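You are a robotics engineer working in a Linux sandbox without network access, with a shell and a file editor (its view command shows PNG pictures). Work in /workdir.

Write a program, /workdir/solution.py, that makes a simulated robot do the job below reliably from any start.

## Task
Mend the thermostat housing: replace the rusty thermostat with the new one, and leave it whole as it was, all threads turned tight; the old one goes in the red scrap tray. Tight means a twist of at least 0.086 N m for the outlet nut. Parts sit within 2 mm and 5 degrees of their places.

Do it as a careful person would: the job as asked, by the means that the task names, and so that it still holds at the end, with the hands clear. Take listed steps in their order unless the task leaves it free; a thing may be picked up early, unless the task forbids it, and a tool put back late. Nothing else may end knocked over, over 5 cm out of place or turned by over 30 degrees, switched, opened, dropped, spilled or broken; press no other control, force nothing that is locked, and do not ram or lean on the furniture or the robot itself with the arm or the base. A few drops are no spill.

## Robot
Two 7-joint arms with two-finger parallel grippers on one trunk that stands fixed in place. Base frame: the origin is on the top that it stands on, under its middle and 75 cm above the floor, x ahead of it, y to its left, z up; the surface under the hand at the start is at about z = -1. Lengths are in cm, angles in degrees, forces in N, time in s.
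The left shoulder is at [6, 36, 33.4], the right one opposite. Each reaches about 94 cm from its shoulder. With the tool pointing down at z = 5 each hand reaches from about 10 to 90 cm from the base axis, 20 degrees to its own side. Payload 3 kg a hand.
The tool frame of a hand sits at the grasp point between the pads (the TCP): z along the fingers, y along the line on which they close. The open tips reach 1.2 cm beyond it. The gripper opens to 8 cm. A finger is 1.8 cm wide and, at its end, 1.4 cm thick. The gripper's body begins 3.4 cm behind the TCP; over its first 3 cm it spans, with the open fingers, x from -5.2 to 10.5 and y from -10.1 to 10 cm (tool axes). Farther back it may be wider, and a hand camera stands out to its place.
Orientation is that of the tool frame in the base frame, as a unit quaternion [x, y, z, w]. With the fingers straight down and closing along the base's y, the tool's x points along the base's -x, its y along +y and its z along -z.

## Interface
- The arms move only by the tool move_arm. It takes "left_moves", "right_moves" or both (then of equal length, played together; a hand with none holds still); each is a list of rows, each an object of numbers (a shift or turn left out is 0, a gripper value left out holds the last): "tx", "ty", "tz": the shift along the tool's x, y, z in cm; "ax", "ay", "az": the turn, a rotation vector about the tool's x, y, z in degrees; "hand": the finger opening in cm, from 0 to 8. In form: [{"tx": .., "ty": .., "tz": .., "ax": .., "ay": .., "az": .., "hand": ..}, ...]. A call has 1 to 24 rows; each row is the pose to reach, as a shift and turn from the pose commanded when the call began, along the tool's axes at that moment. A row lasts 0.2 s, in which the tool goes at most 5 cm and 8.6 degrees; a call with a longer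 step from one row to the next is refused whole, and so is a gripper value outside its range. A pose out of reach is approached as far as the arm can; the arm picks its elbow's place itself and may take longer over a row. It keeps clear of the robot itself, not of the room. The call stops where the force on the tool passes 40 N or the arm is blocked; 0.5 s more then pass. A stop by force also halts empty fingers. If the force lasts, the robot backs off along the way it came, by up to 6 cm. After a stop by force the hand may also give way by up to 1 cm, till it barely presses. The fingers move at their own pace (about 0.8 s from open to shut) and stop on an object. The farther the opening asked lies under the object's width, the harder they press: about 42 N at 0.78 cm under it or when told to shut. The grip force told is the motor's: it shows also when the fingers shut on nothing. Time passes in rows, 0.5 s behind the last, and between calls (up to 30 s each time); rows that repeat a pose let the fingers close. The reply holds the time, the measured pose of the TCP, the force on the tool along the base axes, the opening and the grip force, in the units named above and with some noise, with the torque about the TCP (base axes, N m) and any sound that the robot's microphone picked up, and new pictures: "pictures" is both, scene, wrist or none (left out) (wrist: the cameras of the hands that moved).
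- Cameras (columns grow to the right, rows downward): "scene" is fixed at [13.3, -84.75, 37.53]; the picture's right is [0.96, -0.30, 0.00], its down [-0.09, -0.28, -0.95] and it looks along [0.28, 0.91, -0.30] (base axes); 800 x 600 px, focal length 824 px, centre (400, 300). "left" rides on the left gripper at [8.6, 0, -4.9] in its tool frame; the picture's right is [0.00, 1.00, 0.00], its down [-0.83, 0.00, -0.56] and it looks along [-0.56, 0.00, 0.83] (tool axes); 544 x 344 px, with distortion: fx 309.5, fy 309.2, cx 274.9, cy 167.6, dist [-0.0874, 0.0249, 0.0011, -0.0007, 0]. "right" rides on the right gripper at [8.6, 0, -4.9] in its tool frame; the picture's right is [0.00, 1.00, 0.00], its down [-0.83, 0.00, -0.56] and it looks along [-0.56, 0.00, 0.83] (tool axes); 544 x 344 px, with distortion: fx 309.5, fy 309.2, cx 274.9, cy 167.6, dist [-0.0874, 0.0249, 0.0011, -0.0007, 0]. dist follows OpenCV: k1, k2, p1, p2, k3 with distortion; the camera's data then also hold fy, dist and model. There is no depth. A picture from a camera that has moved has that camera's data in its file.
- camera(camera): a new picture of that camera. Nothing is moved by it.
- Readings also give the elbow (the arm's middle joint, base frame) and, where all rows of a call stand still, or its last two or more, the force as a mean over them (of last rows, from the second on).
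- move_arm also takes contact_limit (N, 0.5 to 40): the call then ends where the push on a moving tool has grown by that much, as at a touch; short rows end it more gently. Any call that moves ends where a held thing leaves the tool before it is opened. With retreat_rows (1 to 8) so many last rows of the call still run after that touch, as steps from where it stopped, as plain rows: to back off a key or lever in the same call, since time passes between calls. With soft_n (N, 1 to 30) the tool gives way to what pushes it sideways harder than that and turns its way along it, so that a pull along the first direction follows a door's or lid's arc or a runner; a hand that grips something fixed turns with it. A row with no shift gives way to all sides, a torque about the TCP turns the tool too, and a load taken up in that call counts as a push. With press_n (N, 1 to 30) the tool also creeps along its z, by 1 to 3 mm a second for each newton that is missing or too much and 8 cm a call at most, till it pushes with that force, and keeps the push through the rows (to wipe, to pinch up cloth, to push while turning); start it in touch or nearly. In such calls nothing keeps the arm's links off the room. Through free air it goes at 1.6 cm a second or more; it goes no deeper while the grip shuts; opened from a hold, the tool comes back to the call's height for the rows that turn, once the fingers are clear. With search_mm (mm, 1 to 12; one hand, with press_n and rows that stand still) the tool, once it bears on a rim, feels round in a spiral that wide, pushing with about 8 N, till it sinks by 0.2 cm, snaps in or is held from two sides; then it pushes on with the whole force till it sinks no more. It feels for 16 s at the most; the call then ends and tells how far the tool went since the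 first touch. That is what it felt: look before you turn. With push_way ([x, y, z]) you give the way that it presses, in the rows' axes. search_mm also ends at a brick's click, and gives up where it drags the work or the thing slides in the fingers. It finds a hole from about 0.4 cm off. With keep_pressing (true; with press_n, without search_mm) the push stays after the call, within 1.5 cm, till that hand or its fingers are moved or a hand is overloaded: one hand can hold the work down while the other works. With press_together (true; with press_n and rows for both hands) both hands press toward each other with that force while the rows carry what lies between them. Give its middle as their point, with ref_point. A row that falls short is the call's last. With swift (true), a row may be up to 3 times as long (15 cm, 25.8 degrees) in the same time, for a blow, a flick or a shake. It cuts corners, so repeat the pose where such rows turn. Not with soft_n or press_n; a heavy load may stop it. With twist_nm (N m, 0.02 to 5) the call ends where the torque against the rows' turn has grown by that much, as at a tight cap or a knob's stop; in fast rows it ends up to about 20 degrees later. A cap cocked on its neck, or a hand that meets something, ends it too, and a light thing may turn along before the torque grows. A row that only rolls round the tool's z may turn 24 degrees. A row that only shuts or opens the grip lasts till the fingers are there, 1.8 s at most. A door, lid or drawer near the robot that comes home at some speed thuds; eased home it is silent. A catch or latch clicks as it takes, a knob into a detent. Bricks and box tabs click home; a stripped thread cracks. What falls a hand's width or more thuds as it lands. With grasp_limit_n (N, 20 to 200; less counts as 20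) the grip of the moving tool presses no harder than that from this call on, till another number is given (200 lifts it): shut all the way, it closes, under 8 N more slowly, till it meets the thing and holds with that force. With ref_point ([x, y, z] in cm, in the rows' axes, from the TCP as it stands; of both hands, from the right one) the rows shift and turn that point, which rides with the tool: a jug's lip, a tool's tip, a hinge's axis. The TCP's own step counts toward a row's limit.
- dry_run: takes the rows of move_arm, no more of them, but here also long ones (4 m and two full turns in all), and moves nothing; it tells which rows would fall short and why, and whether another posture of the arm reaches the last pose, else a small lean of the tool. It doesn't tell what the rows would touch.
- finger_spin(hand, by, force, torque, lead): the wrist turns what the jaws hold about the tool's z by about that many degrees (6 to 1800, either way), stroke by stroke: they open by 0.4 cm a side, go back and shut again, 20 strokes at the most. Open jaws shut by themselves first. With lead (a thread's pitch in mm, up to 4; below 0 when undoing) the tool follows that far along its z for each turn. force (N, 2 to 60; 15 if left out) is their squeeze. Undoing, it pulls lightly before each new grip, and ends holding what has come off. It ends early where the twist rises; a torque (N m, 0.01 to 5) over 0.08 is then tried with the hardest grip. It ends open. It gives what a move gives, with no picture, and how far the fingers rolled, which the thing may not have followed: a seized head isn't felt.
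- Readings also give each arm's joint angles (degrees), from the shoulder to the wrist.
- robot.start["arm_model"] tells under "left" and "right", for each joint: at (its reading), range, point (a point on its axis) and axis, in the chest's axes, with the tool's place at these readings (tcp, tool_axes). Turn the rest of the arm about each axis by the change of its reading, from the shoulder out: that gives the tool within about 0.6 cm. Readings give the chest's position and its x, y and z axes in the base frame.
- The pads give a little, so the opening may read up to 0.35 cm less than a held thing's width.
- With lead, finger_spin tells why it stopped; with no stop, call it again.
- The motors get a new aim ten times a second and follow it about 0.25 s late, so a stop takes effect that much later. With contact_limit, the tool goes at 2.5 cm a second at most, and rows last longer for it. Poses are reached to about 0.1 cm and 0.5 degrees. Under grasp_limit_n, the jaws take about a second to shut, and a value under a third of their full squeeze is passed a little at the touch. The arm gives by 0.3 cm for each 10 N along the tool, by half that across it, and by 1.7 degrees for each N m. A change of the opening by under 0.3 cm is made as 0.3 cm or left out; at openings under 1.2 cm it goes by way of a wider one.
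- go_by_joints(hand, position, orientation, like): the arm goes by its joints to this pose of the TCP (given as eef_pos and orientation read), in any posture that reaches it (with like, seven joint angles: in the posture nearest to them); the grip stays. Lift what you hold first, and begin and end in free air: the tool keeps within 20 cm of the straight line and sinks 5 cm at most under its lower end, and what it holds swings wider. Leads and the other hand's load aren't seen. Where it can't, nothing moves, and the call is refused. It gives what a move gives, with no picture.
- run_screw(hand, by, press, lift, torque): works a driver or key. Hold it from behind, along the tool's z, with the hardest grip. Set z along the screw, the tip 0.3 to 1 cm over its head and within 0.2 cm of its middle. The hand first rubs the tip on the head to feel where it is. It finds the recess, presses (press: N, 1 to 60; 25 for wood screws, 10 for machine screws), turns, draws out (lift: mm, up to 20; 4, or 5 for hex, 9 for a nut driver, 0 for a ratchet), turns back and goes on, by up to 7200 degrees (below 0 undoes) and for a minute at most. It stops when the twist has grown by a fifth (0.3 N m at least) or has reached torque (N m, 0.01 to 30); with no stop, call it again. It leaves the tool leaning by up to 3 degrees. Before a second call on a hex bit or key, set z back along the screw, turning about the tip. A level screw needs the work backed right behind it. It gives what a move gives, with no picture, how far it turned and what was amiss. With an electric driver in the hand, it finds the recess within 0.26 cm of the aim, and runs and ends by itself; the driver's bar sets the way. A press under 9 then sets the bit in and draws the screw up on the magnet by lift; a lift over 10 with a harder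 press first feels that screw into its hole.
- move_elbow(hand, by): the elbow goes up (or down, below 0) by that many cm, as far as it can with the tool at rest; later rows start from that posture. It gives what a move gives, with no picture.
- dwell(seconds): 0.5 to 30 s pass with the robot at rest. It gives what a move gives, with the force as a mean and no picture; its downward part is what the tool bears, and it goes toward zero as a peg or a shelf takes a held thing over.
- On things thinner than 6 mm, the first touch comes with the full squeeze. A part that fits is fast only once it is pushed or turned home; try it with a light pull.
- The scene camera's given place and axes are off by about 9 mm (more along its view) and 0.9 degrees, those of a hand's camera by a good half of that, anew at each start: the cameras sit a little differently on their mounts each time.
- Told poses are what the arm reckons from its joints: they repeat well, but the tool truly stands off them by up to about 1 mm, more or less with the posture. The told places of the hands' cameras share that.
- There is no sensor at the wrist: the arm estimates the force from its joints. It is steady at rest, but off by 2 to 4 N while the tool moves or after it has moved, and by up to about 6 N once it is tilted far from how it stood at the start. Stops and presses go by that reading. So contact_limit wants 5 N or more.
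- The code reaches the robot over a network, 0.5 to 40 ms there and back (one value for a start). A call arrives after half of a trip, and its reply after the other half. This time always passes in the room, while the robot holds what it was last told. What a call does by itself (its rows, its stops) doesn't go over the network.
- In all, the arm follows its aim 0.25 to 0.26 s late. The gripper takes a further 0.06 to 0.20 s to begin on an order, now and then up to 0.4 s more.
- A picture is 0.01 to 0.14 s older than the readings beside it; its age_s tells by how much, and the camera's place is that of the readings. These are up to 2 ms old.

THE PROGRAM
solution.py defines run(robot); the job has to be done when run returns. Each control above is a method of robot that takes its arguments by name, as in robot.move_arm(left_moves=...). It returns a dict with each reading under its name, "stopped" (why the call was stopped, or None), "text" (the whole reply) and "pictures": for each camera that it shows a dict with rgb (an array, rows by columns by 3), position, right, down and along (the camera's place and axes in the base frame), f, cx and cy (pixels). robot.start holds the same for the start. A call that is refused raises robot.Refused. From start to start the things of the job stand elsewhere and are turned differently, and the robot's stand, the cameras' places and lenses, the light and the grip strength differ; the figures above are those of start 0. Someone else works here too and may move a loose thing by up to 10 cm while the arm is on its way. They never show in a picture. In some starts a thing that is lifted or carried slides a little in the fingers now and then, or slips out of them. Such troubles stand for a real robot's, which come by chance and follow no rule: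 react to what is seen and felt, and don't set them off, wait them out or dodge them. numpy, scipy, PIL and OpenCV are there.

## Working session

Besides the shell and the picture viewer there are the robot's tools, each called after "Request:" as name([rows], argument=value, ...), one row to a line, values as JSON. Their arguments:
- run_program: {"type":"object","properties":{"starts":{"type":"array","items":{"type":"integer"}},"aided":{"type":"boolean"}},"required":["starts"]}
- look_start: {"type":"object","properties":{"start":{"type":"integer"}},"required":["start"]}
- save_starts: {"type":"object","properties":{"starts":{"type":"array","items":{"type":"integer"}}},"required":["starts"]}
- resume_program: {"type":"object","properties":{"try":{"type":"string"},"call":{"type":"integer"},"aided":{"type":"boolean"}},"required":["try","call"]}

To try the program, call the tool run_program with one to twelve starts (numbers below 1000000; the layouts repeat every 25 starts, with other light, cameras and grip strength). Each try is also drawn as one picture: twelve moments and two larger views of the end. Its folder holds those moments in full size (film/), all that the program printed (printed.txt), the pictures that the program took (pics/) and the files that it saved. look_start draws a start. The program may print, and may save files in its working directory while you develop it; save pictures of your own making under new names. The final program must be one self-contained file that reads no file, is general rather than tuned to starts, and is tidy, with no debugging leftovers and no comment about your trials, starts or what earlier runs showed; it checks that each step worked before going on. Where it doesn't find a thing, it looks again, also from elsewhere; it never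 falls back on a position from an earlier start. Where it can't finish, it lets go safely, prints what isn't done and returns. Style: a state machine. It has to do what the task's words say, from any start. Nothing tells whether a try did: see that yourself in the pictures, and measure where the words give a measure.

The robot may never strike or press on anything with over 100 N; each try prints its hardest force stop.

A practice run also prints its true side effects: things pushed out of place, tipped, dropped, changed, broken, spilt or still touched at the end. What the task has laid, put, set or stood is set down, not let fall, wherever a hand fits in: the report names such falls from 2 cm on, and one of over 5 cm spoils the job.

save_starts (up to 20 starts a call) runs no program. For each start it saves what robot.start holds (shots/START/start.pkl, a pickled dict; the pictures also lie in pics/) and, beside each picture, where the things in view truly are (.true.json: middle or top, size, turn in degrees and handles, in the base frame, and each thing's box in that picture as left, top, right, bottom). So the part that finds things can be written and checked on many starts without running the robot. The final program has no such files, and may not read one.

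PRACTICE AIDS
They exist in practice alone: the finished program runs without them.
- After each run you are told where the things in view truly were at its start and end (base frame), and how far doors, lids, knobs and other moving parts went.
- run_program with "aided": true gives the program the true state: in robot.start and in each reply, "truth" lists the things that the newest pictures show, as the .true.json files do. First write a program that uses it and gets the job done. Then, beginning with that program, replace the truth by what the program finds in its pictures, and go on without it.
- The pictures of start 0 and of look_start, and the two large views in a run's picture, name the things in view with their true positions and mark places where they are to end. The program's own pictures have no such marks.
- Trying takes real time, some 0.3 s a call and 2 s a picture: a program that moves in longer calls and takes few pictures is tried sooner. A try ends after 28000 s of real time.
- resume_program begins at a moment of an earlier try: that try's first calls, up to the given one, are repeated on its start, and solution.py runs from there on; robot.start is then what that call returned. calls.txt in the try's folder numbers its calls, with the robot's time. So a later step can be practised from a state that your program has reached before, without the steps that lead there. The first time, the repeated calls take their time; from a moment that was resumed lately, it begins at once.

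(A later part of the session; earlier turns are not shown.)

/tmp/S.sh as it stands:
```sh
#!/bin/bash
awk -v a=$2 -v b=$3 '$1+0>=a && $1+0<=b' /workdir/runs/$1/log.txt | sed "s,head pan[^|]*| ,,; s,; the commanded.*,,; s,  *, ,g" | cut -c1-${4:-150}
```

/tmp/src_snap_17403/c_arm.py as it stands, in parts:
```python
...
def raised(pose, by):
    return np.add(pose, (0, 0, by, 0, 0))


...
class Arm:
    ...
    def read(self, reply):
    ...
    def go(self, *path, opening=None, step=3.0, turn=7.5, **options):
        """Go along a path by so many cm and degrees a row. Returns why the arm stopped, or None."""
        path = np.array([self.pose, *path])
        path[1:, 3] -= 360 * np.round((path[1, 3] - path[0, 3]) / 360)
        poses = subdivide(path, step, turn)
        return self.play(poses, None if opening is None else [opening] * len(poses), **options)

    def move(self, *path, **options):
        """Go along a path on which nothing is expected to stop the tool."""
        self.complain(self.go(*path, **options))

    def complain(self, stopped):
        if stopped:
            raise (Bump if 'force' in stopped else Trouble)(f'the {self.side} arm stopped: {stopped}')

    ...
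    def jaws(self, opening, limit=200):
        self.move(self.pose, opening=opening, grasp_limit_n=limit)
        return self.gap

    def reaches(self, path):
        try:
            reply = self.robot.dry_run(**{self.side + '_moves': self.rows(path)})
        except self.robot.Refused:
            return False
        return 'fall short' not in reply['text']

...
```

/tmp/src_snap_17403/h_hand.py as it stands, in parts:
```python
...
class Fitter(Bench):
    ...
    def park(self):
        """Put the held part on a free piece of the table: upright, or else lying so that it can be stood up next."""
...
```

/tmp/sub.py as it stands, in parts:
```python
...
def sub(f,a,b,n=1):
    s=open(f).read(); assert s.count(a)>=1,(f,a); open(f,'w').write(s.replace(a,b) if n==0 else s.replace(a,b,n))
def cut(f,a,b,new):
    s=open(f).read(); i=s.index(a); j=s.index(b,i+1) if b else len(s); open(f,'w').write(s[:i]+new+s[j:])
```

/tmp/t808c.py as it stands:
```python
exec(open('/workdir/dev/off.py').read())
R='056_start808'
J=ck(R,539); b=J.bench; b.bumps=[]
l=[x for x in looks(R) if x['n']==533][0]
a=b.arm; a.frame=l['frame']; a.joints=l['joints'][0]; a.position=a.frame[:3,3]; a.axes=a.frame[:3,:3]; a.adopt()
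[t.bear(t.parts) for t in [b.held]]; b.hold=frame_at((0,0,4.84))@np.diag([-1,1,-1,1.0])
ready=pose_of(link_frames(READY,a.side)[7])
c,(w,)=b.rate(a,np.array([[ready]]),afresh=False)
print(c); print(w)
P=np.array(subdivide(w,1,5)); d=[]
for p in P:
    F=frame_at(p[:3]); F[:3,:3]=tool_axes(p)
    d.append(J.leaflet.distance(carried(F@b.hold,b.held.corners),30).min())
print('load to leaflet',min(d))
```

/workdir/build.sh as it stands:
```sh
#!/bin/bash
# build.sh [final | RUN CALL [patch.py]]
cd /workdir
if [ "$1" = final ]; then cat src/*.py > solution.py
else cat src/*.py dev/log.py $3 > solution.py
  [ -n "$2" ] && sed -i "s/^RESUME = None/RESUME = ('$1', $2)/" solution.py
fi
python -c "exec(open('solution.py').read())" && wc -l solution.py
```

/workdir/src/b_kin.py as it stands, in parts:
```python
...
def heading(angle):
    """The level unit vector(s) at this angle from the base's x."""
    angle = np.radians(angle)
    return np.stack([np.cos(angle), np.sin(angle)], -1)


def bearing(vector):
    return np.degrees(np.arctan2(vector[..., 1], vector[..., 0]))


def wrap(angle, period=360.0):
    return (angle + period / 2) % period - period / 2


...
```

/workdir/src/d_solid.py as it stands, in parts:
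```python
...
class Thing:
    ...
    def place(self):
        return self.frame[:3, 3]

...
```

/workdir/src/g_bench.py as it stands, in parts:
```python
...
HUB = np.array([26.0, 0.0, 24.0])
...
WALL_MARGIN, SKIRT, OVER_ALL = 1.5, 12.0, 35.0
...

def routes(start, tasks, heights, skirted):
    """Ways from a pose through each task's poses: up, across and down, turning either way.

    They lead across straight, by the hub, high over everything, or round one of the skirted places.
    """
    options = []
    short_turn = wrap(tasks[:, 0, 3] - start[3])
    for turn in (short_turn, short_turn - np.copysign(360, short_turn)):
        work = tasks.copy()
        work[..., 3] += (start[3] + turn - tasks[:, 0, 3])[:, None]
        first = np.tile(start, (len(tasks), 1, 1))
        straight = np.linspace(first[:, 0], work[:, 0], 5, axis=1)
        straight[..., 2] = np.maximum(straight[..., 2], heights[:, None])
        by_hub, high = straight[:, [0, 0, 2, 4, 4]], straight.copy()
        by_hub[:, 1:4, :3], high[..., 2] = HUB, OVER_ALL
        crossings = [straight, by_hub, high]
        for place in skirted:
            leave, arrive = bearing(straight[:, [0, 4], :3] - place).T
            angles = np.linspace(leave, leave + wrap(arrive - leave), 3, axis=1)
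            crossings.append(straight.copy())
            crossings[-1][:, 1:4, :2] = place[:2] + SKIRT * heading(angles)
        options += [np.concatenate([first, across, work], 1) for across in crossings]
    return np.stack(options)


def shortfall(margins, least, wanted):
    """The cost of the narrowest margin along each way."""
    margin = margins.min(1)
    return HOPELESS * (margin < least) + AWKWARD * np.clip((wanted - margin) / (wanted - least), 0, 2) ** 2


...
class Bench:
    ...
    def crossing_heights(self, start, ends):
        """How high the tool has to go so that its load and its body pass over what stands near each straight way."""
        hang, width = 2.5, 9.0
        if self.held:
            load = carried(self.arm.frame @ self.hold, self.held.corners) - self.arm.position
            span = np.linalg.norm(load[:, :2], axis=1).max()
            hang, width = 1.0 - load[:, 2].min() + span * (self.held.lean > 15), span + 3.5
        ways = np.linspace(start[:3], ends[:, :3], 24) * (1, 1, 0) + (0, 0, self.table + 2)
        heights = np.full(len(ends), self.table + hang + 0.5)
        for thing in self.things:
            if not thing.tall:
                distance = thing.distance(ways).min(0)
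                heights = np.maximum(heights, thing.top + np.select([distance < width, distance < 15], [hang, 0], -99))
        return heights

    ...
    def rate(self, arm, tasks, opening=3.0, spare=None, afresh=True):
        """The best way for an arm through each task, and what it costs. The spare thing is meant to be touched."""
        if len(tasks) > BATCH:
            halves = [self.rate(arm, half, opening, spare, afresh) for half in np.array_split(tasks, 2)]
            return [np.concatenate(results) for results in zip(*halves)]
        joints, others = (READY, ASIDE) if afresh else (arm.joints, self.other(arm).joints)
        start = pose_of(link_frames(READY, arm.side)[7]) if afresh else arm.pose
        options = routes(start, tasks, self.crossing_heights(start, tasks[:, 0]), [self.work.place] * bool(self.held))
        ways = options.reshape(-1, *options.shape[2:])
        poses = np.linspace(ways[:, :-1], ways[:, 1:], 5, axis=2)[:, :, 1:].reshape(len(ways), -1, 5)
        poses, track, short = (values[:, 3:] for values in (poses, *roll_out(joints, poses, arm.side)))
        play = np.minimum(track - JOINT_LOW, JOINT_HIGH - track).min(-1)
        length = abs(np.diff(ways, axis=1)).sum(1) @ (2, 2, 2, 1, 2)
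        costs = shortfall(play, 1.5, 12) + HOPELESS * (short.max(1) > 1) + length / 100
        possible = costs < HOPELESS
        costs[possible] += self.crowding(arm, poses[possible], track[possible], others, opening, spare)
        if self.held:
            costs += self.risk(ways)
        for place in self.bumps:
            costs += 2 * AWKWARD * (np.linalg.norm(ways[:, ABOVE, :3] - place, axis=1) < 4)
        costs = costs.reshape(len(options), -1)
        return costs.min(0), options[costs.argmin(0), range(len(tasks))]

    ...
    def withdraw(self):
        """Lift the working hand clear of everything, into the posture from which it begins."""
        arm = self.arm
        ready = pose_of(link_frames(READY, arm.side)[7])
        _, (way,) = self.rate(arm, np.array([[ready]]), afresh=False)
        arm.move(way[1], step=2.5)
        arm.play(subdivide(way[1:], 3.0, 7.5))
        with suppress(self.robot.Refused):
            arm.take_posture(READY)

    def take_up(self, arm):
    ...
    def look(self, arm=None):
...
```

```bash
cd /workdir && export OMP_NUM_THREADS=1 OPENBLAS_NUM_THREADS=1 && cat > /tmp/e4.py <<'E'
exec(open('/tmp/sub.py').read())
cut('src/g_bench.py','def routes(start','def shortfall(','''def detours(straight, place):
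    """Other crossings for a load: round a place, and high over everything."""
    skirting, high = straight.copy(), straight[:, [0, 0, 2, 4, 4]]
    leave, arrive = bearing(straight[:, [0, 4], :3] - place).T
    skirting[:, 1:4, :2] = place[:2] + SKIRT * heading(np.linspace(leave, leave + wrap(arrive - leave), 3, axis=1))
    high[:, 1:4, 2] = OVER_ALL
    return [skirting, high]


def routes(start, tasks, heights, skirted):
    """Ways from a pose through each task's poses: up, across and down, turning either way.

    They lead across straight, by the hub, or on a detour that avoids the skirted thing, if there is one.
    """
    options = []
    short_turn = wrap(tasks[:, 0, 3] - start[3])
    for turn in (short_turn, short_turn - np.copysign(360, short_turn)):
        work = tasks.copy()
        work[..., 3] += (start[3] + turn - tasks[:, 0, 3])[:, None]
        first = np.tile(start, (len(tasks), 1, 1))
        straight = np.linspace(first[:, 0], work[:, 0], 5, axis=1)
        straight[..., 2] = np.maximum(straight[..., 2], heights[:, None])
        by_hub = straight[:, [0, 0, 2, 4, 4]]
        by_hub[:, 1:4, :3] = HUB
        crossings = [straight, by_hub] + (detours(straight, skirted.place) if skirted else [])
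        options += [np.concatenate([first, across, work], 1) for across in crossings]
    return np.stack(options)


''')
sub('src/g_bench.py','[self.work.place] * bool(self.held))','self.held and self.work)')
sub('src/c_arm.py','''    def complain(self, stopped):''','''    def strive(self, pose, **options):
        """Go toward a pose as far as the arm reaches."""
        stopped = self.go(pose, **options)
        if stopped and 'force' in stopped:
            self.complain(stopped)

    def complain(self, stopped):''')
sub('src/g_bench.py','arm.move(way[1], step=2.5)','arm.strive(way[1], step=2.5)')
sub('src/h_hand.py','''        if self.held:
            self.arm.jaws(0)
            self.look()
            self.park()
        else:
            self.arm.jaws(min(self.arm.gap + 0.7, 8))
            self.arm.move(raised(self.arm.pose, np.clip(HUB[2] - self.arm.pose[2], 0, 4)), step=1.0)
''','''        arm = self.arm
        arm.strive(arm.pose, opening=0 if self.held else min(arm.gap + 0.7, 8), grasp_limit_n=200)
        if self.held:
            self.look()
            self.park()
        else:
            arm.strive(raised(arm.pose, np.clip(HUB[2] - arm.pose[2], 0, 4)), step=1.0)
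''')
E
python /tmp/e4.py; python /tmp/t808c.py; awk 'length>120' src/*.py; dev/batch.sh same 0 0 48
```

```text
[19.71]
[[ 39.96  29.     5.56 -59.59  -0.08]
 [ 39.96  29.    14.   -59.59  -0.08]
 [ 39.96  29.    35.   -59.59  -0.08]
 [ 33.78  13.8   35.   -59.79  -0.04]
 [ 27.59  -1.4   35.   -60.    -0.  ]
 [ 27.59  -1.4   37.68 -60.    -0.  ]
 [ 27.59  -1.4   37.68 -60.    -0.  ]]
load to leaflet 2.8084180896438298
same0 48/48 grasps 12.0625 drops 0 worst 29.3125 hard 0.458333 cpu 17.0417
```

```bash
cd /workdir && ./build.sh && rm -rf /tmp/src_v57 && cp -r src /tmp/src_v57 && df -h /workdir /tmp | cat && free -g | head -2
```

```text
2111 solution.py
Filesystem      Size  Used Avail Use% Mounted on
/dev/vda        252G  7.8G   74G  10% /
/dev/vda        252G  7.8G   74G  10% /
               total        used        free      shared  buff/cache   available
Mem:               3           0           3           0           0           3
```

Request:
run_program(starts=[900,902,904,906,909,911,913,915,917,919,921,923])

```text
start 900: the program ran to its end; ended at 1431 s after 977 calls; force stops 1, the hardest at 68 N; side effects: none; picture: runs/057_start900/film.png
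truly, at the start (base frame, cm): thermostat housing middle [20.7, -6.7, 3.5], turned -86.0 degrees; new thermostat middle [22.6, -26.7, 1.4], turned 70.0 degrees; water outlet middle [22.5, -6.2, 7.5], turned -86.0 degrees; outlet nut middle [26.3, -5.9, 7.1], turned -86.0 degrees; outlet nut middle [18.5, -2.1, 7.1], turned -86.0 degrees; outlet nut middle [19.1, -10.7, 7.1], turned -86.0 degrees; scrap top [17.3, 9.8, -0.3], turned -78.0 degrees; leaflet middle [49.9, -9.6, 12.6], turned -67.0 degrees
truly, at the end (base frame, cm): thermostat housing middle [20.7, -6.6, 3.5], turned -86.0 degrees; water outlet middle [22.6, -6.0, 7.5], turned -86.0 degrees; outlet nut middle [26.3, -5.8, 7.1], turned -149.0 degrees; outlet nut middle [18.5, -2.0, 7.1], turned 30.0 degrees; outlet nut middle [19.2, -10.6, 7.1], turned 28.0 degrees; rusty thermostat middle [17.8, 7.8, 1.8], turned 52.0 degrees; scrap top [17.3, 9.8, -0.3], turned -78.0 degrees; leaflet middle [49.9, -9.6, 12.6], turned -67.0 degrees; red scrap tray middle [17.3, 9.8, 0.8], turned -78.0 degrees
Done. Twists of the nuts: 0.20 N m, 0.20 N m, 0.29 N m

start 902: the program ran to its end; ended at 1373 s after 889 calls; force stops 0; side effects: none; picture: runs/057_start902/film.png
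truly, at the start (base frame, cm): thermostat housing middle [19.2, -11.5, 3.9], turned -105.0 degrees; new thermostat middle [22.9, -30.5, 1.8], turned 130.0 degrees; water outlet middle [21.1, -11.6, 8.0], turned -105.0 degrees; outlet nut middle [24.7, -12.6, 7.5], turned -105.0 degrees; outlet nut middle [18.6, -6.4, 7.5], turned -105.0 degrees; outlet nut middle [16.3, -14.8, 7.5], turned -105.0 degrees; scrap top [19.8, 11.5, 0.2], turned -87.0 degrees; leaflet middle [47.7, -26.1, 13.0], turned -80.0 degrees
truly, at the end (base frame, cm): thermostat housing middle [19.3, -11.5, 3.9], turned -107.0 degrees; new thermostat middle [20.0, -11.3, 4.0], turned 32.0 degrees; water outlet middle [21.1, -11.6, 8.0], turned -107.0 degrees; outlet nut middle [24.8, -12.7, 7.5], turned 9.0 degrees; outlet nut middle [18.9, -6.4, 7.5], turned -51.0 degrees; outlet nut middle [16.4, -14.7, 7.5], turned 10.0 degrees; rusty thermostat middle [19.9, 9.5, 2.2], turned -177.0 degrees; scrap top [19.8, 11.5, 0.2], turned -87.0 degrees; red scrap tray middle [19.8, 11.5, 1.3], turned -87.0 degrees; leaflet middle [47.7, -26.1, 13.0], turned -80.0 degrees
Done. Twists of the nuts: 0.21 N m, 0.18 N m, 0.14 N m

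start 904: the program ran to its end; ended at 1437 s after 960 calls; force stops 0; side effects: none; picture: runs/057_start904/film.png
truly, at the start (base frame, cm): thermostat housing middle [21.7, -21.9, 3.2], turned -59.0 degrees; new thermostat middle [27.1, -37.0, 1.1], turned 109.0 degrees; water outlet middle [23.1, -20.6, 7.3], turned -59.0 degrees; outlet nut middle [26.3, -18.6, 6.8], turned -59.0 degrees; outlet nut middle [17.7, -18.8, 6.8], turned -59.0 degrees; outlet nut middle [22.1, -26.2, 6.8], turned -59.0 degrees; scrap top [17.6, 10.2, -0.5], turned -77.0 degrees; leaflet middle [43.4, -2.7, 12.3], turned -66.0 degrees; red scrap tray middle [17.6, 10.2, 0.6], turned -77.0 degrees
truly, at the end (base frame, cm): thermostat housing middle [21.6, -21.9, 3.2], turned -59.0 degrees; water outlet middle [23.0, -20.6, 7.3], turned -59.0 degrees; outlet nut middle [26.2, -18.6, 6.8], turned 58.0 degrees; outlet nut middle [17.6, -18.8, 6.8], turned 176.0 degrees; outlet nut middle [22.0, -26.2, 6.8], turned -124.0 degrees; rusty thermostat middle [18.0, 8.1, 1.5], turned -127.0 degrees; scrap top [17.6, 10.2, -0.5], turned -77.0 degrees; leaflet middle [43.4, -2.7, 12.3], turned -66.0 degrees; red scrap tray middle [17.6, 10.2, 0.6], turned -77.0 degrees
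Done. Twists of the nuts: 0.33 N m, 0.28 N m, 0.29 N m

start 906: the program ran to its end; ended at 1476 s after 976 calls; force stops 0; side effects: none; picture: runs/057_start906/film.png
truly, at the start (base frame, cm): thermostat housing middle [7.6, -14.6, 3.5], turned -22.0 degrees; new thermostat middle [26.5, -10.4, 1.4], turned -109.0 degrees; water outlet middle [7.9, -12.7, 7.5], turned -22.0 degrees; outlet nut middle [9.3, -9.2, 7.1], turned -22.0 degrees; outlet nut middle [2.5, -14.5, 7.1], turned -22.0 degrees; outlet nut middle [10.5, -17.8, 7.1], turned -22.0 degrees; rusty thermostat middle [7.5, -13.8, 3.6], turned -22.0 degrees; scrap top [11.4, 13.3, -0.3], turned -81.0 degrees; leaflet middle [44.8, -17.0, 12.6], turned -87.0 degrees
truly, at the end (base frame, cm): thermostat housing middle [7.6, -14.5, 3.5], turned -23.0 degrees; new thermostat middle [7.4, -13.8, 3.6], turned -63.0 degrees; water outlet middle [7.9, -12.6, 7.5], turned -22.0 degrees; outlet nut middle [9.4, -9.1, 7.1], turned 154.0 degrees; outlet nut middle [2.5, -14.4, 7.1], turned 96.0 degrees; outlet nut middle [10.5, -17.7, 7.1], turned 93.0 degrees; rusty thermostat middle [11.3, 11.3, 1.8], turned -111.0 degrees; scrap top [11.4, 13.3, -0.3], turned -81.0 degrees; leaflet middle [44.8, -17.0, 12.6], turned -87.0 degrees; red scrap tray middle [11.4, 13.3, 0.8], turned -81.0 degrees
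Done. Twists of the nuts: 0.26 N m, 0.21 N m, 0.28 N m

start 909: the program ran to its end; ended at 1390 s after 892 calls; force stops 0; side effects: none; picture: runs/057_start909/film.png
truly, at the start (base frame, cm): thermostat housing middle [21.9, -11.5, 3.6], turned -99.0 degrees; new thermostat middle [9.5, -22.5, 1.5], turned -90.0 degrees; water outlet middle [23.8, -11.3, 7.7], turned -99.0 degrees; outlet nut middle [27.6, -11.9, 7.2], turned -99.0 degrees; outlet nut middle [20.8, -6.5, 7.2], turned -99.0 degrees; outlet nut middle [19.5, -15.1, 7.2], turned -99.0 degrees; rusty thermostat middle [22.6, -11.2, 3.7], turned -99.0 degrees; scrap top [24.8, 16.0, -0.1], turned -99.0 degrees; leaflet middle [48.5, -13.6, 12.7], turned -91.0 degrees
truly, at the end (base frame, cm): thermostat housing middle [22.2, -11.9, 3.6], turned -100.0 degrees; new thermostat middle [23.0, -11.5, 3.7], turned 120.0 degrees; water outlet middle [24.1, -11.8, 7.7], turned -100.0 degrees; outlet nut middle [27.8, -12.4, 7.2], turned 17.0 degrees; outlet nut middle [21.2, -6.9, 7.2], turned 17.0 degrees; outlet nut middle [19.7, -15.4, 7.2], turned 15.0 degrees; rusty thermostat middle [24.5, 13.9, 1.9], turned -90.0 degrees; leaflet middle [48.5, -13.6, 12.7], turned -91.0 degrees; red scrap tray middle [24.8, 16.0, 1.0], turned -99.0 degrees
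Done. Twists of the nuts: 0.23 N m, 0.22 N m, 0.14 N m

start 911: the program ran to its end; ended at 1558 s after 1060 calls; force stops 0; side effects: none; picture: runs/057_start911/film.png
truly, at the start (base frame, cm): thermostat housing middle [22.2, -18.7, 3.2], turned -42.0 degrees; new thermostat middle [7.0, -11.3, 1.1], turned -28.0 degrees; water outlet middle [23.1, -17.0, 7.2], turned -42.0 degrees; outlet nut middle [25.6, -14.2, 6.8], turned -42.0 degrees; outlet nut middle [17.4, -16.9, 6.8], turned -42.0 degrees; outlet nut middle [23.9, -22.7, 6.8], turned -42.0 degrees; scrap top [21.3, 19.6, -0.6], turned -93.0 degrees; leaflet middle [45.1, -4.1, 12.3], turned -90.0 degrees
truly, at the end (base frame, cm): thermostat housing middle [22.2, -18.6, 3.2], turned -42.0 degrees; water outlet middle [23.1, -16.9, 7.2], turned -42.0 degrees; outlet nut middle [25.7, -14.1, 6.8], turned -104.0 degrees; outlet nut middle [17.4, -16.8, 6.8], turned -166.0 degrees; outlet nut middle [23.9, -22.6, 6.8], turned -46.0 degrees; rusty thermostat middle [21.6, 17.6, 1.5], turned -123.0 degrees; scrap top [21.3, 19.6, -0.6], turned -93.0 degrees; leaflet middle [45.1, -4.1, 12.3], turned -90.0 degrees; red scrap tray middle [21.3, 19.6, 0.5], turned -93.0 degrees
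Done. Twists of the nuts: 0.32 N m, 0.31 N m, 0.13 N m

start 913: the program ran to its end; ended at 1732 s after 1281 calls; force stops 1, the hardest at 40 N; side effects: none; picture: runs/057_start913/film.png
truly, at the start (base frame, cm): thermostat housing middle [19.3, 17.7, 3.4], turned 43.0 degrees; new thermostat middle [0.6, 16.2, 1.3], turned 59.0 degrees; water outlet middle [17.7, 18.8, 7.5], turned 43.0 degrees; outlet nut middle [15.1, 21.5, 7.0], turned 43.0 degrees; outlet nut middle [17.0, 13.1, 7.0], turned 43.0 degrees; outlet nut middle [23.4, 19.0, 7.0], turned 43.0 degrees; scrap top [10.4, -11.9, -0.3], turned 91.0 degrees
truly, at the end (base frame, cm): thermostat housing middle [19.2, 17.7, 3.4], turned 43.0 degrees; water outlet middle [17.7, 18.7, 7.5], turned 43.0 degrees; outlet nut middle [15.0, 21.5, 7.0], turned 163.0 degrees; outlet nut middle [17.0, 13.1, 7.0], turned 42.0 degrees; outlet nut middle [23.3, 19.0, 7.0], turned 159.0 degrees; rusty thermostat middle [11.0, -10.1, 1.7], turned 100.0 degrees; scrap top [10.4, -11.9, -0.3], turned 91.0 degrees; red scrap tray middle [10.4, -11.9, 0.8], turned 91.0 degrees
Done. Twists of the nuts: 0.24 N m, 0.16 N m, 0.16 N m

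start 915: the program ran to its end; ended at 1571 s after 1035 calls; force stops 0; side effects: none; picture: runs/057_start915/film.png
truly, at the start (base frame, cm): thermostat housing middle [9.4, -20.1, 3.3], turned -67.0 degrees; new thermostat middle [24.4, -46.2, 1.2], turned -147.0 degrees; water outlet middle [10.9, -18.9, 7.4], turned -67.0 degrees; outlet nut middle [5.8, -16.4, 6.9], turned -67.0 degrees; outlet nut middle [9.2, -24.4, 6.9], turned -67.0 degrees; scrap top [21.1, 7.2, -0.4], turned -102.0 degrees; leaflet middle [44.0, -22.3, 12.4], turned -95.0 degrees; red scrap tray middle [21.1, 7.2, 0.7], turned -102.0 degrees
truly, at the end (base frame, cm): thermostat housing middle [9.3, -20.3, 3.3], turned -67.0 degrees; water outlet middle [10.9, -19.1, 7.4], turned -68.0 degrees; outlet nut middle [14.4, -17.7, 6.9], turned -161.0 degrees; outlet nut middle [5.8, -16.6, 6.9], turned 79.0 degrees; outlet nut middle [9.1, -24.6, 6.9], turned 49.0 degrees; rusty thermostat middle [20.4, 5.2, 1.6], turned -93.0 degrees; scrap top [21.1, 7.2, -0.4], turned -102.0 degrees; red scrap tray middle [21.1, 7.2, 0.7], turned -102.0 degrees; leaflet middle [44.0, -22.3, 12.4], turned -95.0 degrees
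Done. Twists of the nuts: 0.20 N m, 0.16 N m, 0.13 N m

start 917: the program ran to its end; ended at 2502 s after 1316 calls; force stops 0; side effects: none; picture: runs/057_start917/film.png
truly, at the start (base frame, cm): thermostat housing middle [15.4, 11.0, 3.3], turned -120.0 degrees; new thermostat middle [11.5, -20.8, 1.2], turned -92.0 degrees; water outlet middle [17.2, 10.5, 7.4], turned -120.0 degrees; outlet nut middle [20.5, 8.6, 6.9], turned -120.0 degrees; outlet nut middle [16.1, 16.1, 6.9], turned -120.0 degrees; leaflet middle [44.2, -12.4, 12.4], turned -106.0 degrees
truly, at the end (base frame, cm): thermostat housing middle [15.2, 11.1, 3.3], turned -121.0 degrees; new thermostat middle [16.1, 11.1, 3.4], turned -133.0 degrees; water outlet middle [16.0, 12.4, 7.4], turned 0.0 degrees; outlet nut middle [20.3, 8.6, 6.9], turned -152.0 degrees; outlet nut middle [16.1, 16.2, 6.9], turned 32.0 degrees; outlet nut middle [11.7, 8.7, 6.9], turned -1.0 degrees; rusty thermostat middle [25.0, 27.1, 1.6], turned 127.0 degrees; scrap top [25.6, 29.3, -0.4], turned -103.0 degrees; leaflet middle [44.2, -12.4, 12.4], turned -106.0 degrees
Done. Twists of the nuts: 0.22 N m, 0.17 N m, 0.33 N m

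start 919: the program ran to its end; ended at 1397 s after 912 calls; force stops 0; side effects: none; picture: runs/057_start919/film.png
truly, at the start (base frame, cm): thermostat housing middle [16.3, 13.7, 4.0], turned -68.0 degrees; new thermostat middle [20.6, -4.9, 1.9], turned 59.0 degrees; water outlet middle [17.8, 14.7, 8.0], turned -68.0 degrees; outlet nut middle [21.3, 16.1, 7.5], turned -68.0 degrees; outlet nut middle [16.0, 9.4, 7.5], turned -68.0 degrees; scrap top [27.3, 36.6, 0.2], turned -101.0 degrees; leaflet middle [48.7, -5.7, 13.1], turned -100.0 degrees; red scrap tray middle [27.3, 36.6, 1.3], turned -101.0 degrees
truly, at the end (base frame, cm): thermostat housing middle [16.3, 13.5, 4.0], turned -68.0 degrees; new thermostat middle [16.7, 14.2, 4.1], turned 42.0 degrees; water outlet middle [17.8, 14.5, 8.0], turned -68.0 degrees; outlet nut middle [21.4, 16.0, 7.6], turned -132.0 degrees; outlet nut middle [12.8, 17.2, 7.6], turned 50.0 degrees; outlet nut middle [16.0, 9.2, 7.6], turned 168.0 degrees; rusty thermostat middle [26.8, 34.7, 2.3], turned 109.0 degrees; scrap top [27.3, 36.6, 0.2], turned -101.0 degrees; leaflet middle [48.7, -5.7, 13.1], turned -100.0 degrees
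Done. Twists of the nuts: 0.19 N m, 0.16 N m, 0.17 N m

start 921: the program ran to its end; ended at 1420 s after 934 calls; force stops 0; side effects: none; picture: runs/057_start921/film.png
truly, at the start (base frame, cm): thermostat housing middle [21.6, -8.4, 3.8], turned -112.0 degrees; new thermostat middle [3.1, -16.3, 1.7], turned 147.0 degrees; water outlet middle [23.5, -8.7, 7.8], turned -112.0 degrees; outlet nut middle [27.0, -10.0, 7.3], turned -112.0 degrees; outlet nut middle [21.6, -3.3, 7.3], turned -112.0 degrees; outlet nut middle [18.4, -11.3, 7.3], turned -112.0 degrees; rusty thermostat middle [22.4, -8.2, 3.9], turned -112.0 degrees; scrap top [19.8, 18.9, 0.0], turned -90.0 degrees; leaflet middle [43.8, 4.1, 12.9], turned -86.0 degrees
truly, at the end (base frame, cm): thermostat housing middle [21.4, -8.8, 3.8], turned -111.0 degrees; new thermostat middle [22.2, -8.7, 3.9], turned 129.0 degrees; water outlet middle [23.4, -9.1, 7.8], turned -111.0 degrees; outlet nut middle [26.9, -10.4, 7.4], turned 7.0 degrees; outlet nut middle [21.4, -3.7, 7.4], turned 127.0 degrees; outlet nut middle [18.3, -11.8, 7.4], turned -177.0 degrees; rusty thermostat middle [19.7, 18.7, 2.1], turned 120.0 degrees; scrap top [19.8, 18.9, 0.0], turned -90.0 degrees; leaflet middle [43.8, 4.1, 12.9], turned -86.0 degrees; red scrap tray middle [19.8, 18.9, 1.1], turned -90.0 degrees
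Done. Twists of the nuts: 0.18 N m, 0.24 N m, 0.20 N m

start 923: the program ran to its end; ended at 2168 s after 1034 calls; force stops 0; side effects: none; picture: runs/057_start923/film.png
truly, at the start (base frame, cm): thermostat housing middle [16.5, 10.7, 3.5], turned 119.0 degrees; new thermostat middle [-1.4, 19.8, 1.4], turned 123.0 degrees; water outlet middle [15.1, 9.4, 7.6], turned 119.0 degrees; outlet nut middle [11.8, 7.5, 7.1], turned 119.0 degrees; outlet nut middle [20.4, 7.4, 7.1], turned 119.0 degrees; outlet nut middle [16.2, 15.0, 7.1], turned 119.0 degrees; rusty thermostat middle [16.2, 10.0, 3.6], turned 119.0 degrees; scrap top [3.3, -13.8, -0.2], turned -173.0 degrees
truly, at the end (base frame, cm): thermostat housing middle [16.4, 10.5, 3.5], turned 119.0 degrees; new thermostat middle [16.0, 9.9, 3.6], turned -110.0 degrees; water outlet middle [15.0, 9.2, 7.6], turned 119.0 degrees; outlet nut middle [11.7, 7.4, 7.1], turned -2.0 degrees; outlet nut middle [20.3, 7.3, 7.1], turned -123.0 degrees; outlet nut middle [16.1, 14.8, 7.1], turned -123.0 degrees; cylinder head middle [16.7, 117.3, 6.6], turned 88.0 degrees
Done. Twists of the nuts: 0.11 N m, 0.24 N m, 0.26 N m
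```

```bash
cd /workdir && for d in runs/057_*; do echo == $d; grep "TROUBLE\|!! \|tumble" $d/log.txt | sed "s,head pan[^|]*| ,,; s,; the commanded.*,,; s,  *, ,g" | cut -c1-190; done
```

```text
== runs/057_start900
 687 1107 !! move_arm stops so far: 1, the hardest at 68 N | stopped in row 1 (left hand): the force on the tool passed its limit at 68 N (the readings are from after the stop)
 687 1107 TROUBLE in wrench_nut the left arm stopped: stopped in row 1 (left hand): the force on the tool passed its limit at 68 N (the readings are from after the stop)
== runs/057_start902
 267 564 TROUBLE in approach no hand gets there l1 r5 l6 l3 r4
== runs/057_start904
 299 599 TROUBLE in approach no hand gets there l1 r4 l6 l4 r3
== runs/057_start906
 18 35 TROUBLE in approach no hand gets there l123 l122 r15
 28 46 TROUBLE in approach no hand gets there l122 l125 r127
== runs/057_start909
 272 581 TROUBLE in approach no hand gets there l1 r2 l33 l26 r25
== runs/057_start911
 300 634 TROUBLE in approach no hand gets there r128 r127 l2
== runs/057_start913
 281 598 TROUBLE in approach no hand gets there l128 l126 r2
 326 641 TROUBLE in approach no hand gets there l9 r1 l31 l23 r13
 600 918 TROUBLE in fit_nut the nut does not go into its place
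1198 1659 !! move_arm stops so far: 1, the hardest at 40 N | stopped in row 3 (right hand): the force on the tool passed its limit at 40 N (the readings are from after the stop)
1198 1659 TROUBLE in approach the right arm stopped: stopped in row 3 (right hand): the force on the tool passed its limit at 40 N (the readings are from after the stop)
1205 1664 !! move_arm stops so far: 1, the hardest at 40 N | stopped in row 2 (right hand): the force on the tool changed by as much as was asked
1205 1664 TROUBLE in recover the right arm stopped: stopped in row 2 (right hand): the force on the tool changed by as much as was asked
1212 1670 !! move_arm stops so far: 1, the hardest at 40 N | stopped in row 2 (right hand): the force on the tool changed by as much as was asked
1212 1670 TROUBLE in recover the right arm stopped: stopped in row 2 (right hand): the force on the tool changed by as much as was asked
1219 1676 !! move_arm stops so far: 1, the hardest at 40 N | stopped in row 2 (right hand): the force on the tool changed by as much as was asked
1219 1676 TROUBLE in recover the right arm stopped: stopped in row 2 (right hand): the force on the tool changed by as much as was asked
1226 1683 !! move_arm stops so far: 1, the hardest at 40 N | stopped in row 2 (right hand): the force on the tool changed by as much as was asked
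1226 1683 TROUBLE in recover the right arm stopped: stopped in row 2 (right hand): the force on the tool changed by as much as was asked
1233 1688 !! move_arm stops so far: 1, the hardest at 40 N | stopped in row 2 (right hand): the force on the tool changed by as much as was asked
1233 1688 TROUBLE in recover the right arm stopped: stopped in row 2 (right hand): the force on the tool changed by as much as was asked
1240 1694 !! move_arm stops so far: 1, the hardest at 40 N | stopped in row 2 (right hand): the force on the tool changed by as much as was asked
1240 1694 TROUBLE in recover the right arm stopped: stopped in row 2 (right hand): the force on the tool changed by as much as was asked
== runs/057_start915
 308 626 TROUBLE in approach no hand gets there l1 r1 l101 l102 r16
 321 659 TROUBLE in approach no hand gets there r227 r123 l102
== runs/057_start917
 258 932 !! move_arm stopped in row 9 (right hand): the held thing left the tool
 258 932 TROUBLE in approach the right arm stopped: stopped in row 9 (right hand): the held thing left the tool
 260 932 TROUBLE in check_hold the outlet has slipped out of the fingers
 292 964 tumble outlet 0.86 at [36.15 19.34 -0.44] [36.19 19.48 0.03] lean 8.52 way -129.87 
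 292 964 TROUBLE in approach no hand gets there r103 r102 l103
 349 1035 tumble nut 0.0 at [27.28 11.35 1.84] [27.28 11.35 1.46] lean 0.0 way 0.0 
 367 1056 tumble nut 0.0 at [25.03 8.04 4.35] [25.03 8.04 3.97] lean 0.0 way 0.0 
 382 1072 tumble nut 0.0 at [25.34 11.08 -0.93] [25.34 11.08 -0.89] lean 0.0 way 0.0 
 399 1095 tumble nut 0.0 at [24.51 8.31 1.01] [24.51 8.31 0.63] lean 0.0 way 0.0 
 433 1131 tumble nut 0.85 at [40.3 19.58 -0.1 ] [39.66 18.8 -0.42] lean 98.06 way 41.85 
 433 1131 TROUBLE in approach no hand gets there r102 r102 l119
 494 1200 tumble nut 0.0 at [29.19 10.37 2.11] [29.19 10.37 1.74] lean 0.0 way 0.0 
 512 1221 tumble nut 0.0 at [27.06 6.98 4.35] [27.06 6.98 3.97] lean 0.0 way 0.0 
 527 1238 tumble nut 0.7 at [35. 23.37 -1.48] [35.11 23.15 -0.78] lean 0.3 way 102.08 
 584 1308 TROUBLE in stand_up the nut was put down askew
 621 1351 tumble nut 0.97 at [ 28.51 -10.49 -0.93] [ 28.45 -10.27 -0.87] lean 0.39 way 28.02 
== runs/057_start919
== runs/057_start921
 308 618 TROUBLE in approach no hand gets there l1 r1 r23 r21 l12
== runs/057_start923
 60 72 TROUBLE in undo_nut something stands where the housing was to go
 296 970 TROUBLE in approach no hand gets there l124 l122 r2
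 341 1022 TROUBLE in approach no hand gets there l6 r1 l28 l26 r10
```

View /workdir/runs/057_start917/film.png

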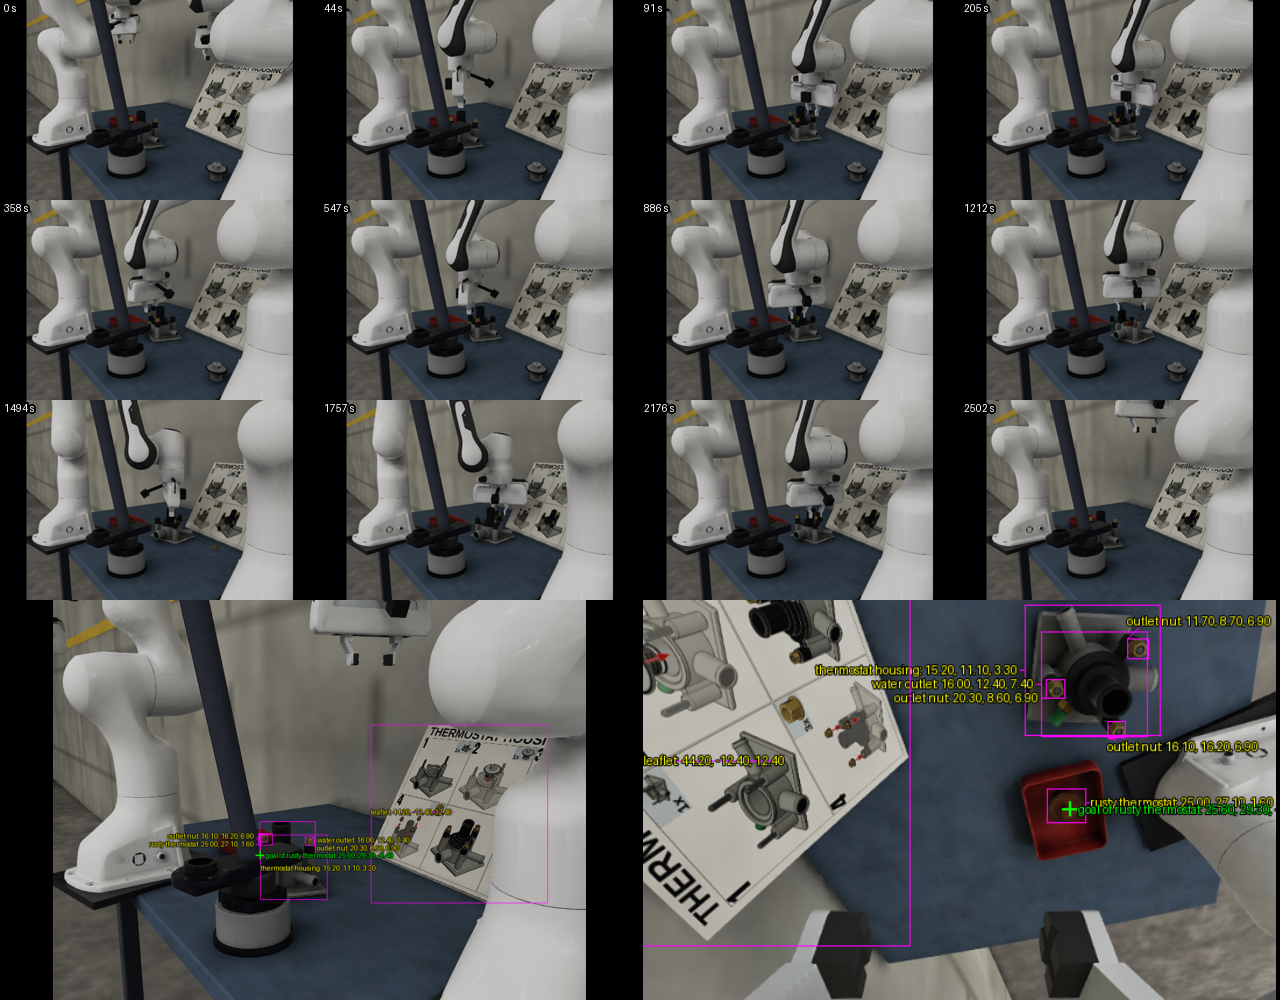

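```bash
cd /workdir && /tmp/S.sh 057_start913 0 70 170 | grep -v "settle"; echo ...; /tmp/S.sh 057_start913 1178 1290 170 | grep -v "settle"
```

```text
 0 0 survey ========= cpu 0
 7 8 seat_camera left [ 0.5 -0.1 -1.2]
 14 17 seat_camera right [ 0.2 -0.5 0.75]
 14 17 spot housing 0.29 [18.62 18.42 -0.96] 132.74 0.0 
 14 17 spot scrap tray 0.47 [ 10.55 -11.65 -1.21] 88.78 0.0 
 14 17 spot leaflet 0.27 [-9.5 3.7 -0.49] -179.71 0.0 
 14 17 spot new thermostat 0.38 [ 1.21 17.05 -0.68] -0.76 0.0 
 14 17 calibrate ========= cpu 5
 14 17 take_up right
 21 39 approach right [16.86 14.66 13.04 65. 0. ] cost r1 q [ 65. 15. 12. 134. -5. 32. 17.]
 23 39 sees housing True 0.77 [18.56 17.78 -0.96] 132.36 
 26 43 approach right [ 21.28 15.24 13.04 130. 0. ] cost r0 q [ 55. 17. 18. 130. -10. 34. -50.]
 28 44 sees housing True 0.88 [18.68 17.82 -0.96] 132.4 
 31 47 approach right [ 22.77 18.42 13.04 180. 0. ] cost r1 q [ 46. 23. 26. 123. -17. 37. -96.]
 33 48 sees housing True 0.92 [18.68 17.91 -0.96] 132.36 
 33 48 calibrate 0.86 [ 0.19 -0.44 0.84] [0.01 0.12 0.03] [18.58 17.88 -0.69] 
 33 48 undo_nut ========= cpu 6
 36 55 approach right [18.58 17.88 13.01 92.38 0. ] cost l229 r3 l2 r2 l9 r1 r1 q [ 64. 19. 12. 126. -7. 35. -10.]
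 37 55 sees housing True 0.83 [18.6 17.87 -0.69] 132.42 
 39 56 sees housing True 0.82 [18.59 17.87 -0.69] 132.43 
 45 62 grasp housing 3.17 36.0 [-0.12 0. 10.04] F [ 0.1 -0.4 -0.7]
 47 63 check_hold housing 0.86 gap 3.17 fit [-0.14 -0.07 9.95] [ 0.2 -0.2 -0.1] hold [-0.12 0. 10.04] SLID 
 50 66 approach right [23.97 14.97 10.8 92.08 0.64] cost r1 q [ 59. 20. 11. 129. -8. 32. -16.]
 51 66 check_hold housing 0.85 gap 3.17 fit [-0.16 -0.06 10. ] [-0.2 -0.1 -0.1] hold [-0.14 -0.07 9.95] 
 53 67 check_hold housing 0.84 gap 3.17 fit [-0.18 -0.02 10.02] [-0.2 -0. -0.2] hold [-0.14 -0.07 9.95] SLID 
 54 69 go [-0.09 -0.04 0.12] F [ 0.3 -0.3 -7.6] 3.17
 58 72 sees housing True 0.83 [23.92 14.95 -0.69] 132.33 
 61 75 approach right [ 20.55 18.65 13.01 132.33 0. ] cost r2 r3 l229 q [ 57. 21. 18. 124. -11. 36. -50.]
 62 75 sees housing True 0.87 [23.88 14.95 -0.69] 132.24 
 64 77 sees housing True 0.91 [23.88 14.92 -0.69] 132.27 
FIT_NUT: the nut does not go into its place
PUT_BACK: the right arm stopped: stopped in row 3 (right hand): the force on the tool passed its limit at 40 N (the readings are from after the stop)
RECOVER: the right arm stopped: stopped in row 2 (right hand): the force on the tool changed by as much as was asked
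RECOVER: the right arm stopped: stopped in row 2 (right hand): the force on the tool changed by as much as was asked
RECOVER: the right arm stopped: stopped in row 2 (right hand): the force on the tool changed by as much as was asked
RECOVER: the right arm stopped: stopped in row 2 (right hand): the force on the tool changed by as much as was asked
RECOVER: the right arm stopped: stopped in row 2 (right hand): the force on the tool changed by as much as was asked
RECOVER: the right arm stopped: stopped in row 2 (right hand): the force on the tool changed by as much as was asked
Done. Twists of the nuts: 0.24 N m, 0.16 N m, 0.16 N m
...
1179 1645 sees housing True 0.91 [22.94 15.17 -0.69] 135.03 
1179 1645 sits nut True 0.92 [-0. -0. 0.01] 0.0 
1179 1645 put_back ========= cpu 52
1182 1648 approach right [ 22.94 15.17 13.01 155.03 0. ] cost l227 r1 r0 q [ 97. 19. -25. 129. 14. 34. -94.]
1183 1648 sees housing True 0.9 [22.95 15.14 -0.69] 135.05 
1185 1649 sees housing True 0.89 [22.95 15.14 -0.69] 134.94 
1193 1656 grasp housing 3.2 35.6 [ 0.05 -0. 10.01] F [0.8 0. 1.2]
1195 1657 check_hold housing 0.88 gap 3.2 fit [ 0.06 -0.09 9.97] [ 0.2 0.3 -0.2] hold [ 0.05 -0. 10.01] SLID 
1198 1659 !! move_arm stops so far: 1, the hardest at 40 N | stopped in row 3 (right hand): the force on the tool passed its limit at 40 N (the readings are from after th
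1198 1659 TROUBLE in approach the right arm stopped: stopped in row 3 (right hand): the force on the tool passed its limit at 40 N (the readings are from after the stop)
1198 1659 recover ========= cpu 52
1200 1660 check_hold housing 0.14 gap 3.15 fit [ 3.95 -0.02 9.71] [ 0.1 23.9 2.3] hold [ 0.06 -0.09 9.97] 
1203 1663 approach right [ 22.94 15.04 10.83 -205.06 -0.53] cost r1 q [ 96. 21. -23. 130. 17. 32. -95.]
1204 1663 check_hold housing 0.13 gap 3.12 fit [ 3.99 -0.01 9.68] [ 0. 24.2 1.8] hold [ 0.06 -0.09 9.97] 
1205 1664 !! move_arm stops so far: 1, the hardest at 40 N | stopped in row 2 (right hand): the force on the tool changed by as much as was asked
1205 1664 TROUBLE in recover the right arm stopped: stopped in row 2 (right hand): the force on the tool changed by as much as was asked
1205 1664 recover ========= cpu 54
1207 1666 check_hold housing 0.14 gap 3.12 fit [ 4. -0.03 9.61] [-0.1 24.3 1.8] hold [ 0.06 -0.09 9.97] 
1210 1668 approach right [ 22.94 15.04 10.84 -205.06 -0.53] cost r1 q [ 96. 21. -23. 130. 16. 32. -95.]
1211 1668 check_hold housing 0.13 gap 3.12 fit [ 4.04 -0.03 9.59] [-0.1 24.5 2. ] hold [ 0.06 -0.09 9.97] 
1212 1670 !! move_arm stops so far: 1, the hardest at 40 N | stopped in row 2 (right hand): the force on the tool changed by as much as was asked
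1212 1670 TROUBLE in recover the right arm stopped: stopped in row 2 (right hand): the force on the tool changed by as much as was asked
1212 1670 recover ========= cpu 55
1214 1672 check_hold housing 0.14 gap 3.12 fit [ 4.01 -0.03 9.6 ] [-0. 24.2 1.7] hold [ 0.06 -0.09 9.97] 
1217 1674 approach right [ 22.94 15.04 10.84 -205.06 -0.53] cost r1 q [ 95. 21. -22. 129. 16. 32. -95.]
1218 1674 check_hold housing 0.14 gap 3.12 fit [ 4.02 -0.06 9.62] [-0.1 24.2 1. ] hold [ 0.06 -0.09 9.97] 
1219 1676 !! move_arm stops so far: 1, the hardest at 40 N | stopped in row 2 (right hand): the force on the tool changed by as much as was asked
1219 1676 TROUBLE in recover the right arm stopped: stopped in row 2 (right hand): the force on the tool changed by as much as was asked
1219 1676 recover ========= cpu 56
1221 1678 check_hold housing 0.14 gap 3.1 fit [ 4.09 -0.05 9.55] [-0.1 24.6 0.8] hold [ 0.06 -0.09 9.97] 
1224 1681 approach right [ 22.94 15.04 10.79 -205.06 -0.53] cost r1 q [ 95. 21. -22. 129. 16. 32. -95.]
1225 1681 check_hold housing 0.14 gap 3.1 fit [ 4.14 -0.06 9.47] [-0.1 25.2 1.3] hold [ 0.06 -0.09 9.97] 
1226 1683 !! move_arm stops so far: 1, the hardest at 40 N | stopped in row 2 (right hand): the force on the tool changed by as much as was asked
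1226 1683 TROUBLE in recover the right arm stopped: stopped in row 2 (right hand): the force on the tool changed by as much as was asked
1226 1683 recover ========= cpu 58
1228 1684 check_hold housing 0.13 gap 3.1 fit [ 4.11 -0.05 9.49] [-0.1 24.9 1.2] hold [ 0.06 -0.09 9.97] 
1231 1687 approach right [ 22.94 15.04 10.81 -205.06 -0.53] cost r1 q [ 94. 21. -22. 130. 16. 32. -95.]
1232 1687 check_hold housing 0.13 gap 3.1 fit [ 4.12 -0.05 9.48] [-0.1 24.9 1.2] hold [ 0.06 -0.09 9.97] 
1233 1688 !! move_arm stops so far: 1, the hardest at 40 N | stopped in row 2 (right hand): the force on the tool changed by as much as was asked
1233 1688 TROUBLE in recover the right arm stopped: stopped in row 2 (right hand): the force on the tool changed by as much as was asked
1233 1688 recover ========= cpu 59
1235 1690 check_hold housing 0.15 gap 3.1 fit [ 4.18 -0.07 9.49] [-0.2 25. 0.8] hold [ 0.06 -0.09 9.97] 
1238 1693 approach right [ 22.94 15.04 10.81 -205.06 -0.53] cost r1 q [ 94. 21. -21. 130. 16. 32. -95.]
1239 1693 check_hold housing 0.14 gap 3.1 fit [ 4.21 -0.08 9.46] [-0.1 25.2 1.1] hold [ 0.06 -0.09 9.97] 
1240 1694 !! move_arm stops so far: 1, the hardest at 40 N | stopped in row 2 (right hand): the force on the tool changed by as much as was asked
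1240 1694 TROUBLE in recover the right arm stopped: stopped in row 2 (right hand): the force on the tool changed by as much as was asked
1240 1694 recover ========= cpu 61
1242 1695 check_hold housing 0.14 gap 3.1 fit [ 4.21 -0.09 9.46] [-0.1 25.2 1. ] hold [ 0.06 -0.09 9.97] 
1245 1698 approach right [ 22.94 15.04 10.81 -205.06 -0.53] cost r1 q [ 94. 21. -21. 129. 16. 32. -94.]
1246 1698 check_hold housing 0.87 gap 3.1 fit [ 0.25 -0.04 11.48] [-0.1 0.2 -3.4] hold [ 0.06 -0.09 9.97] SLID 
1248 1699 check_hold housing 0.87 gap 3.1 fit [ 0.28 -0.05 11.47] [-0. 0.2 -0.1] hold [ 0.25 -0.04 11.48] 
1249 1701 go [0.02 0.12 0.13] F [-0.1 -2.5 2.7] 3.1
1253 1704 sees housing True 0.91 [22.99 15.21 -0.66] 135.48 
1253 1704 put_back ========= cpu 62
1256 1708 approach right [ 22.97 15.18 13.04 -264.52 0. ] cost l267 r41 r0 r1 l12 q [104. 20. -31. 129. 18. 35. -36.]
1257 1708 sees housing True 0.82 [22.96 15.22 -0.66] 135.47 
1259 1709 sees housing True 0.83 [22.98 15.2 -0.66] 135.5 
1265 1715 grasp housing 3.2 36.3 [-0.06 -0. 9.99] F [0.8 0.9 1. ]
1267 1716 check_hold housing 0.83 gap 3.2 fit [-0.12 0.01 10.01] [-0.2 -0.1 -0.1] hold [-0.06 -0. 9.99] 
1270 1720 approach right [ 18.54 17.84 10.82 -267.43 0.24] cost r41 r56 q [108. 25. -30. 126. 22. 35. -31.]
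1271 1720 check_hold housing 0.85 gap 3.2 fit [-0.1 0.01 10.01] [-0.2 -0.1 -0.2] hold [-0.06 -0. 9.99] 
1273 1721 check_hold housing 0.82 gap 3.2 fit [-0.1 0.04 9.99] [-0.2 -0.1 -0.2] hold [-0.06 -0. 9.99] 
1274 1723 go [0.03 0.04 0.16] F [ 0.3 0.8 -5.6] 3.2
1278 1726 sees housing True 0.81 [18.54 17.9 -0.69] 132.97 
1278 1726 finish ========= cpu 63
1281 1732 END
```

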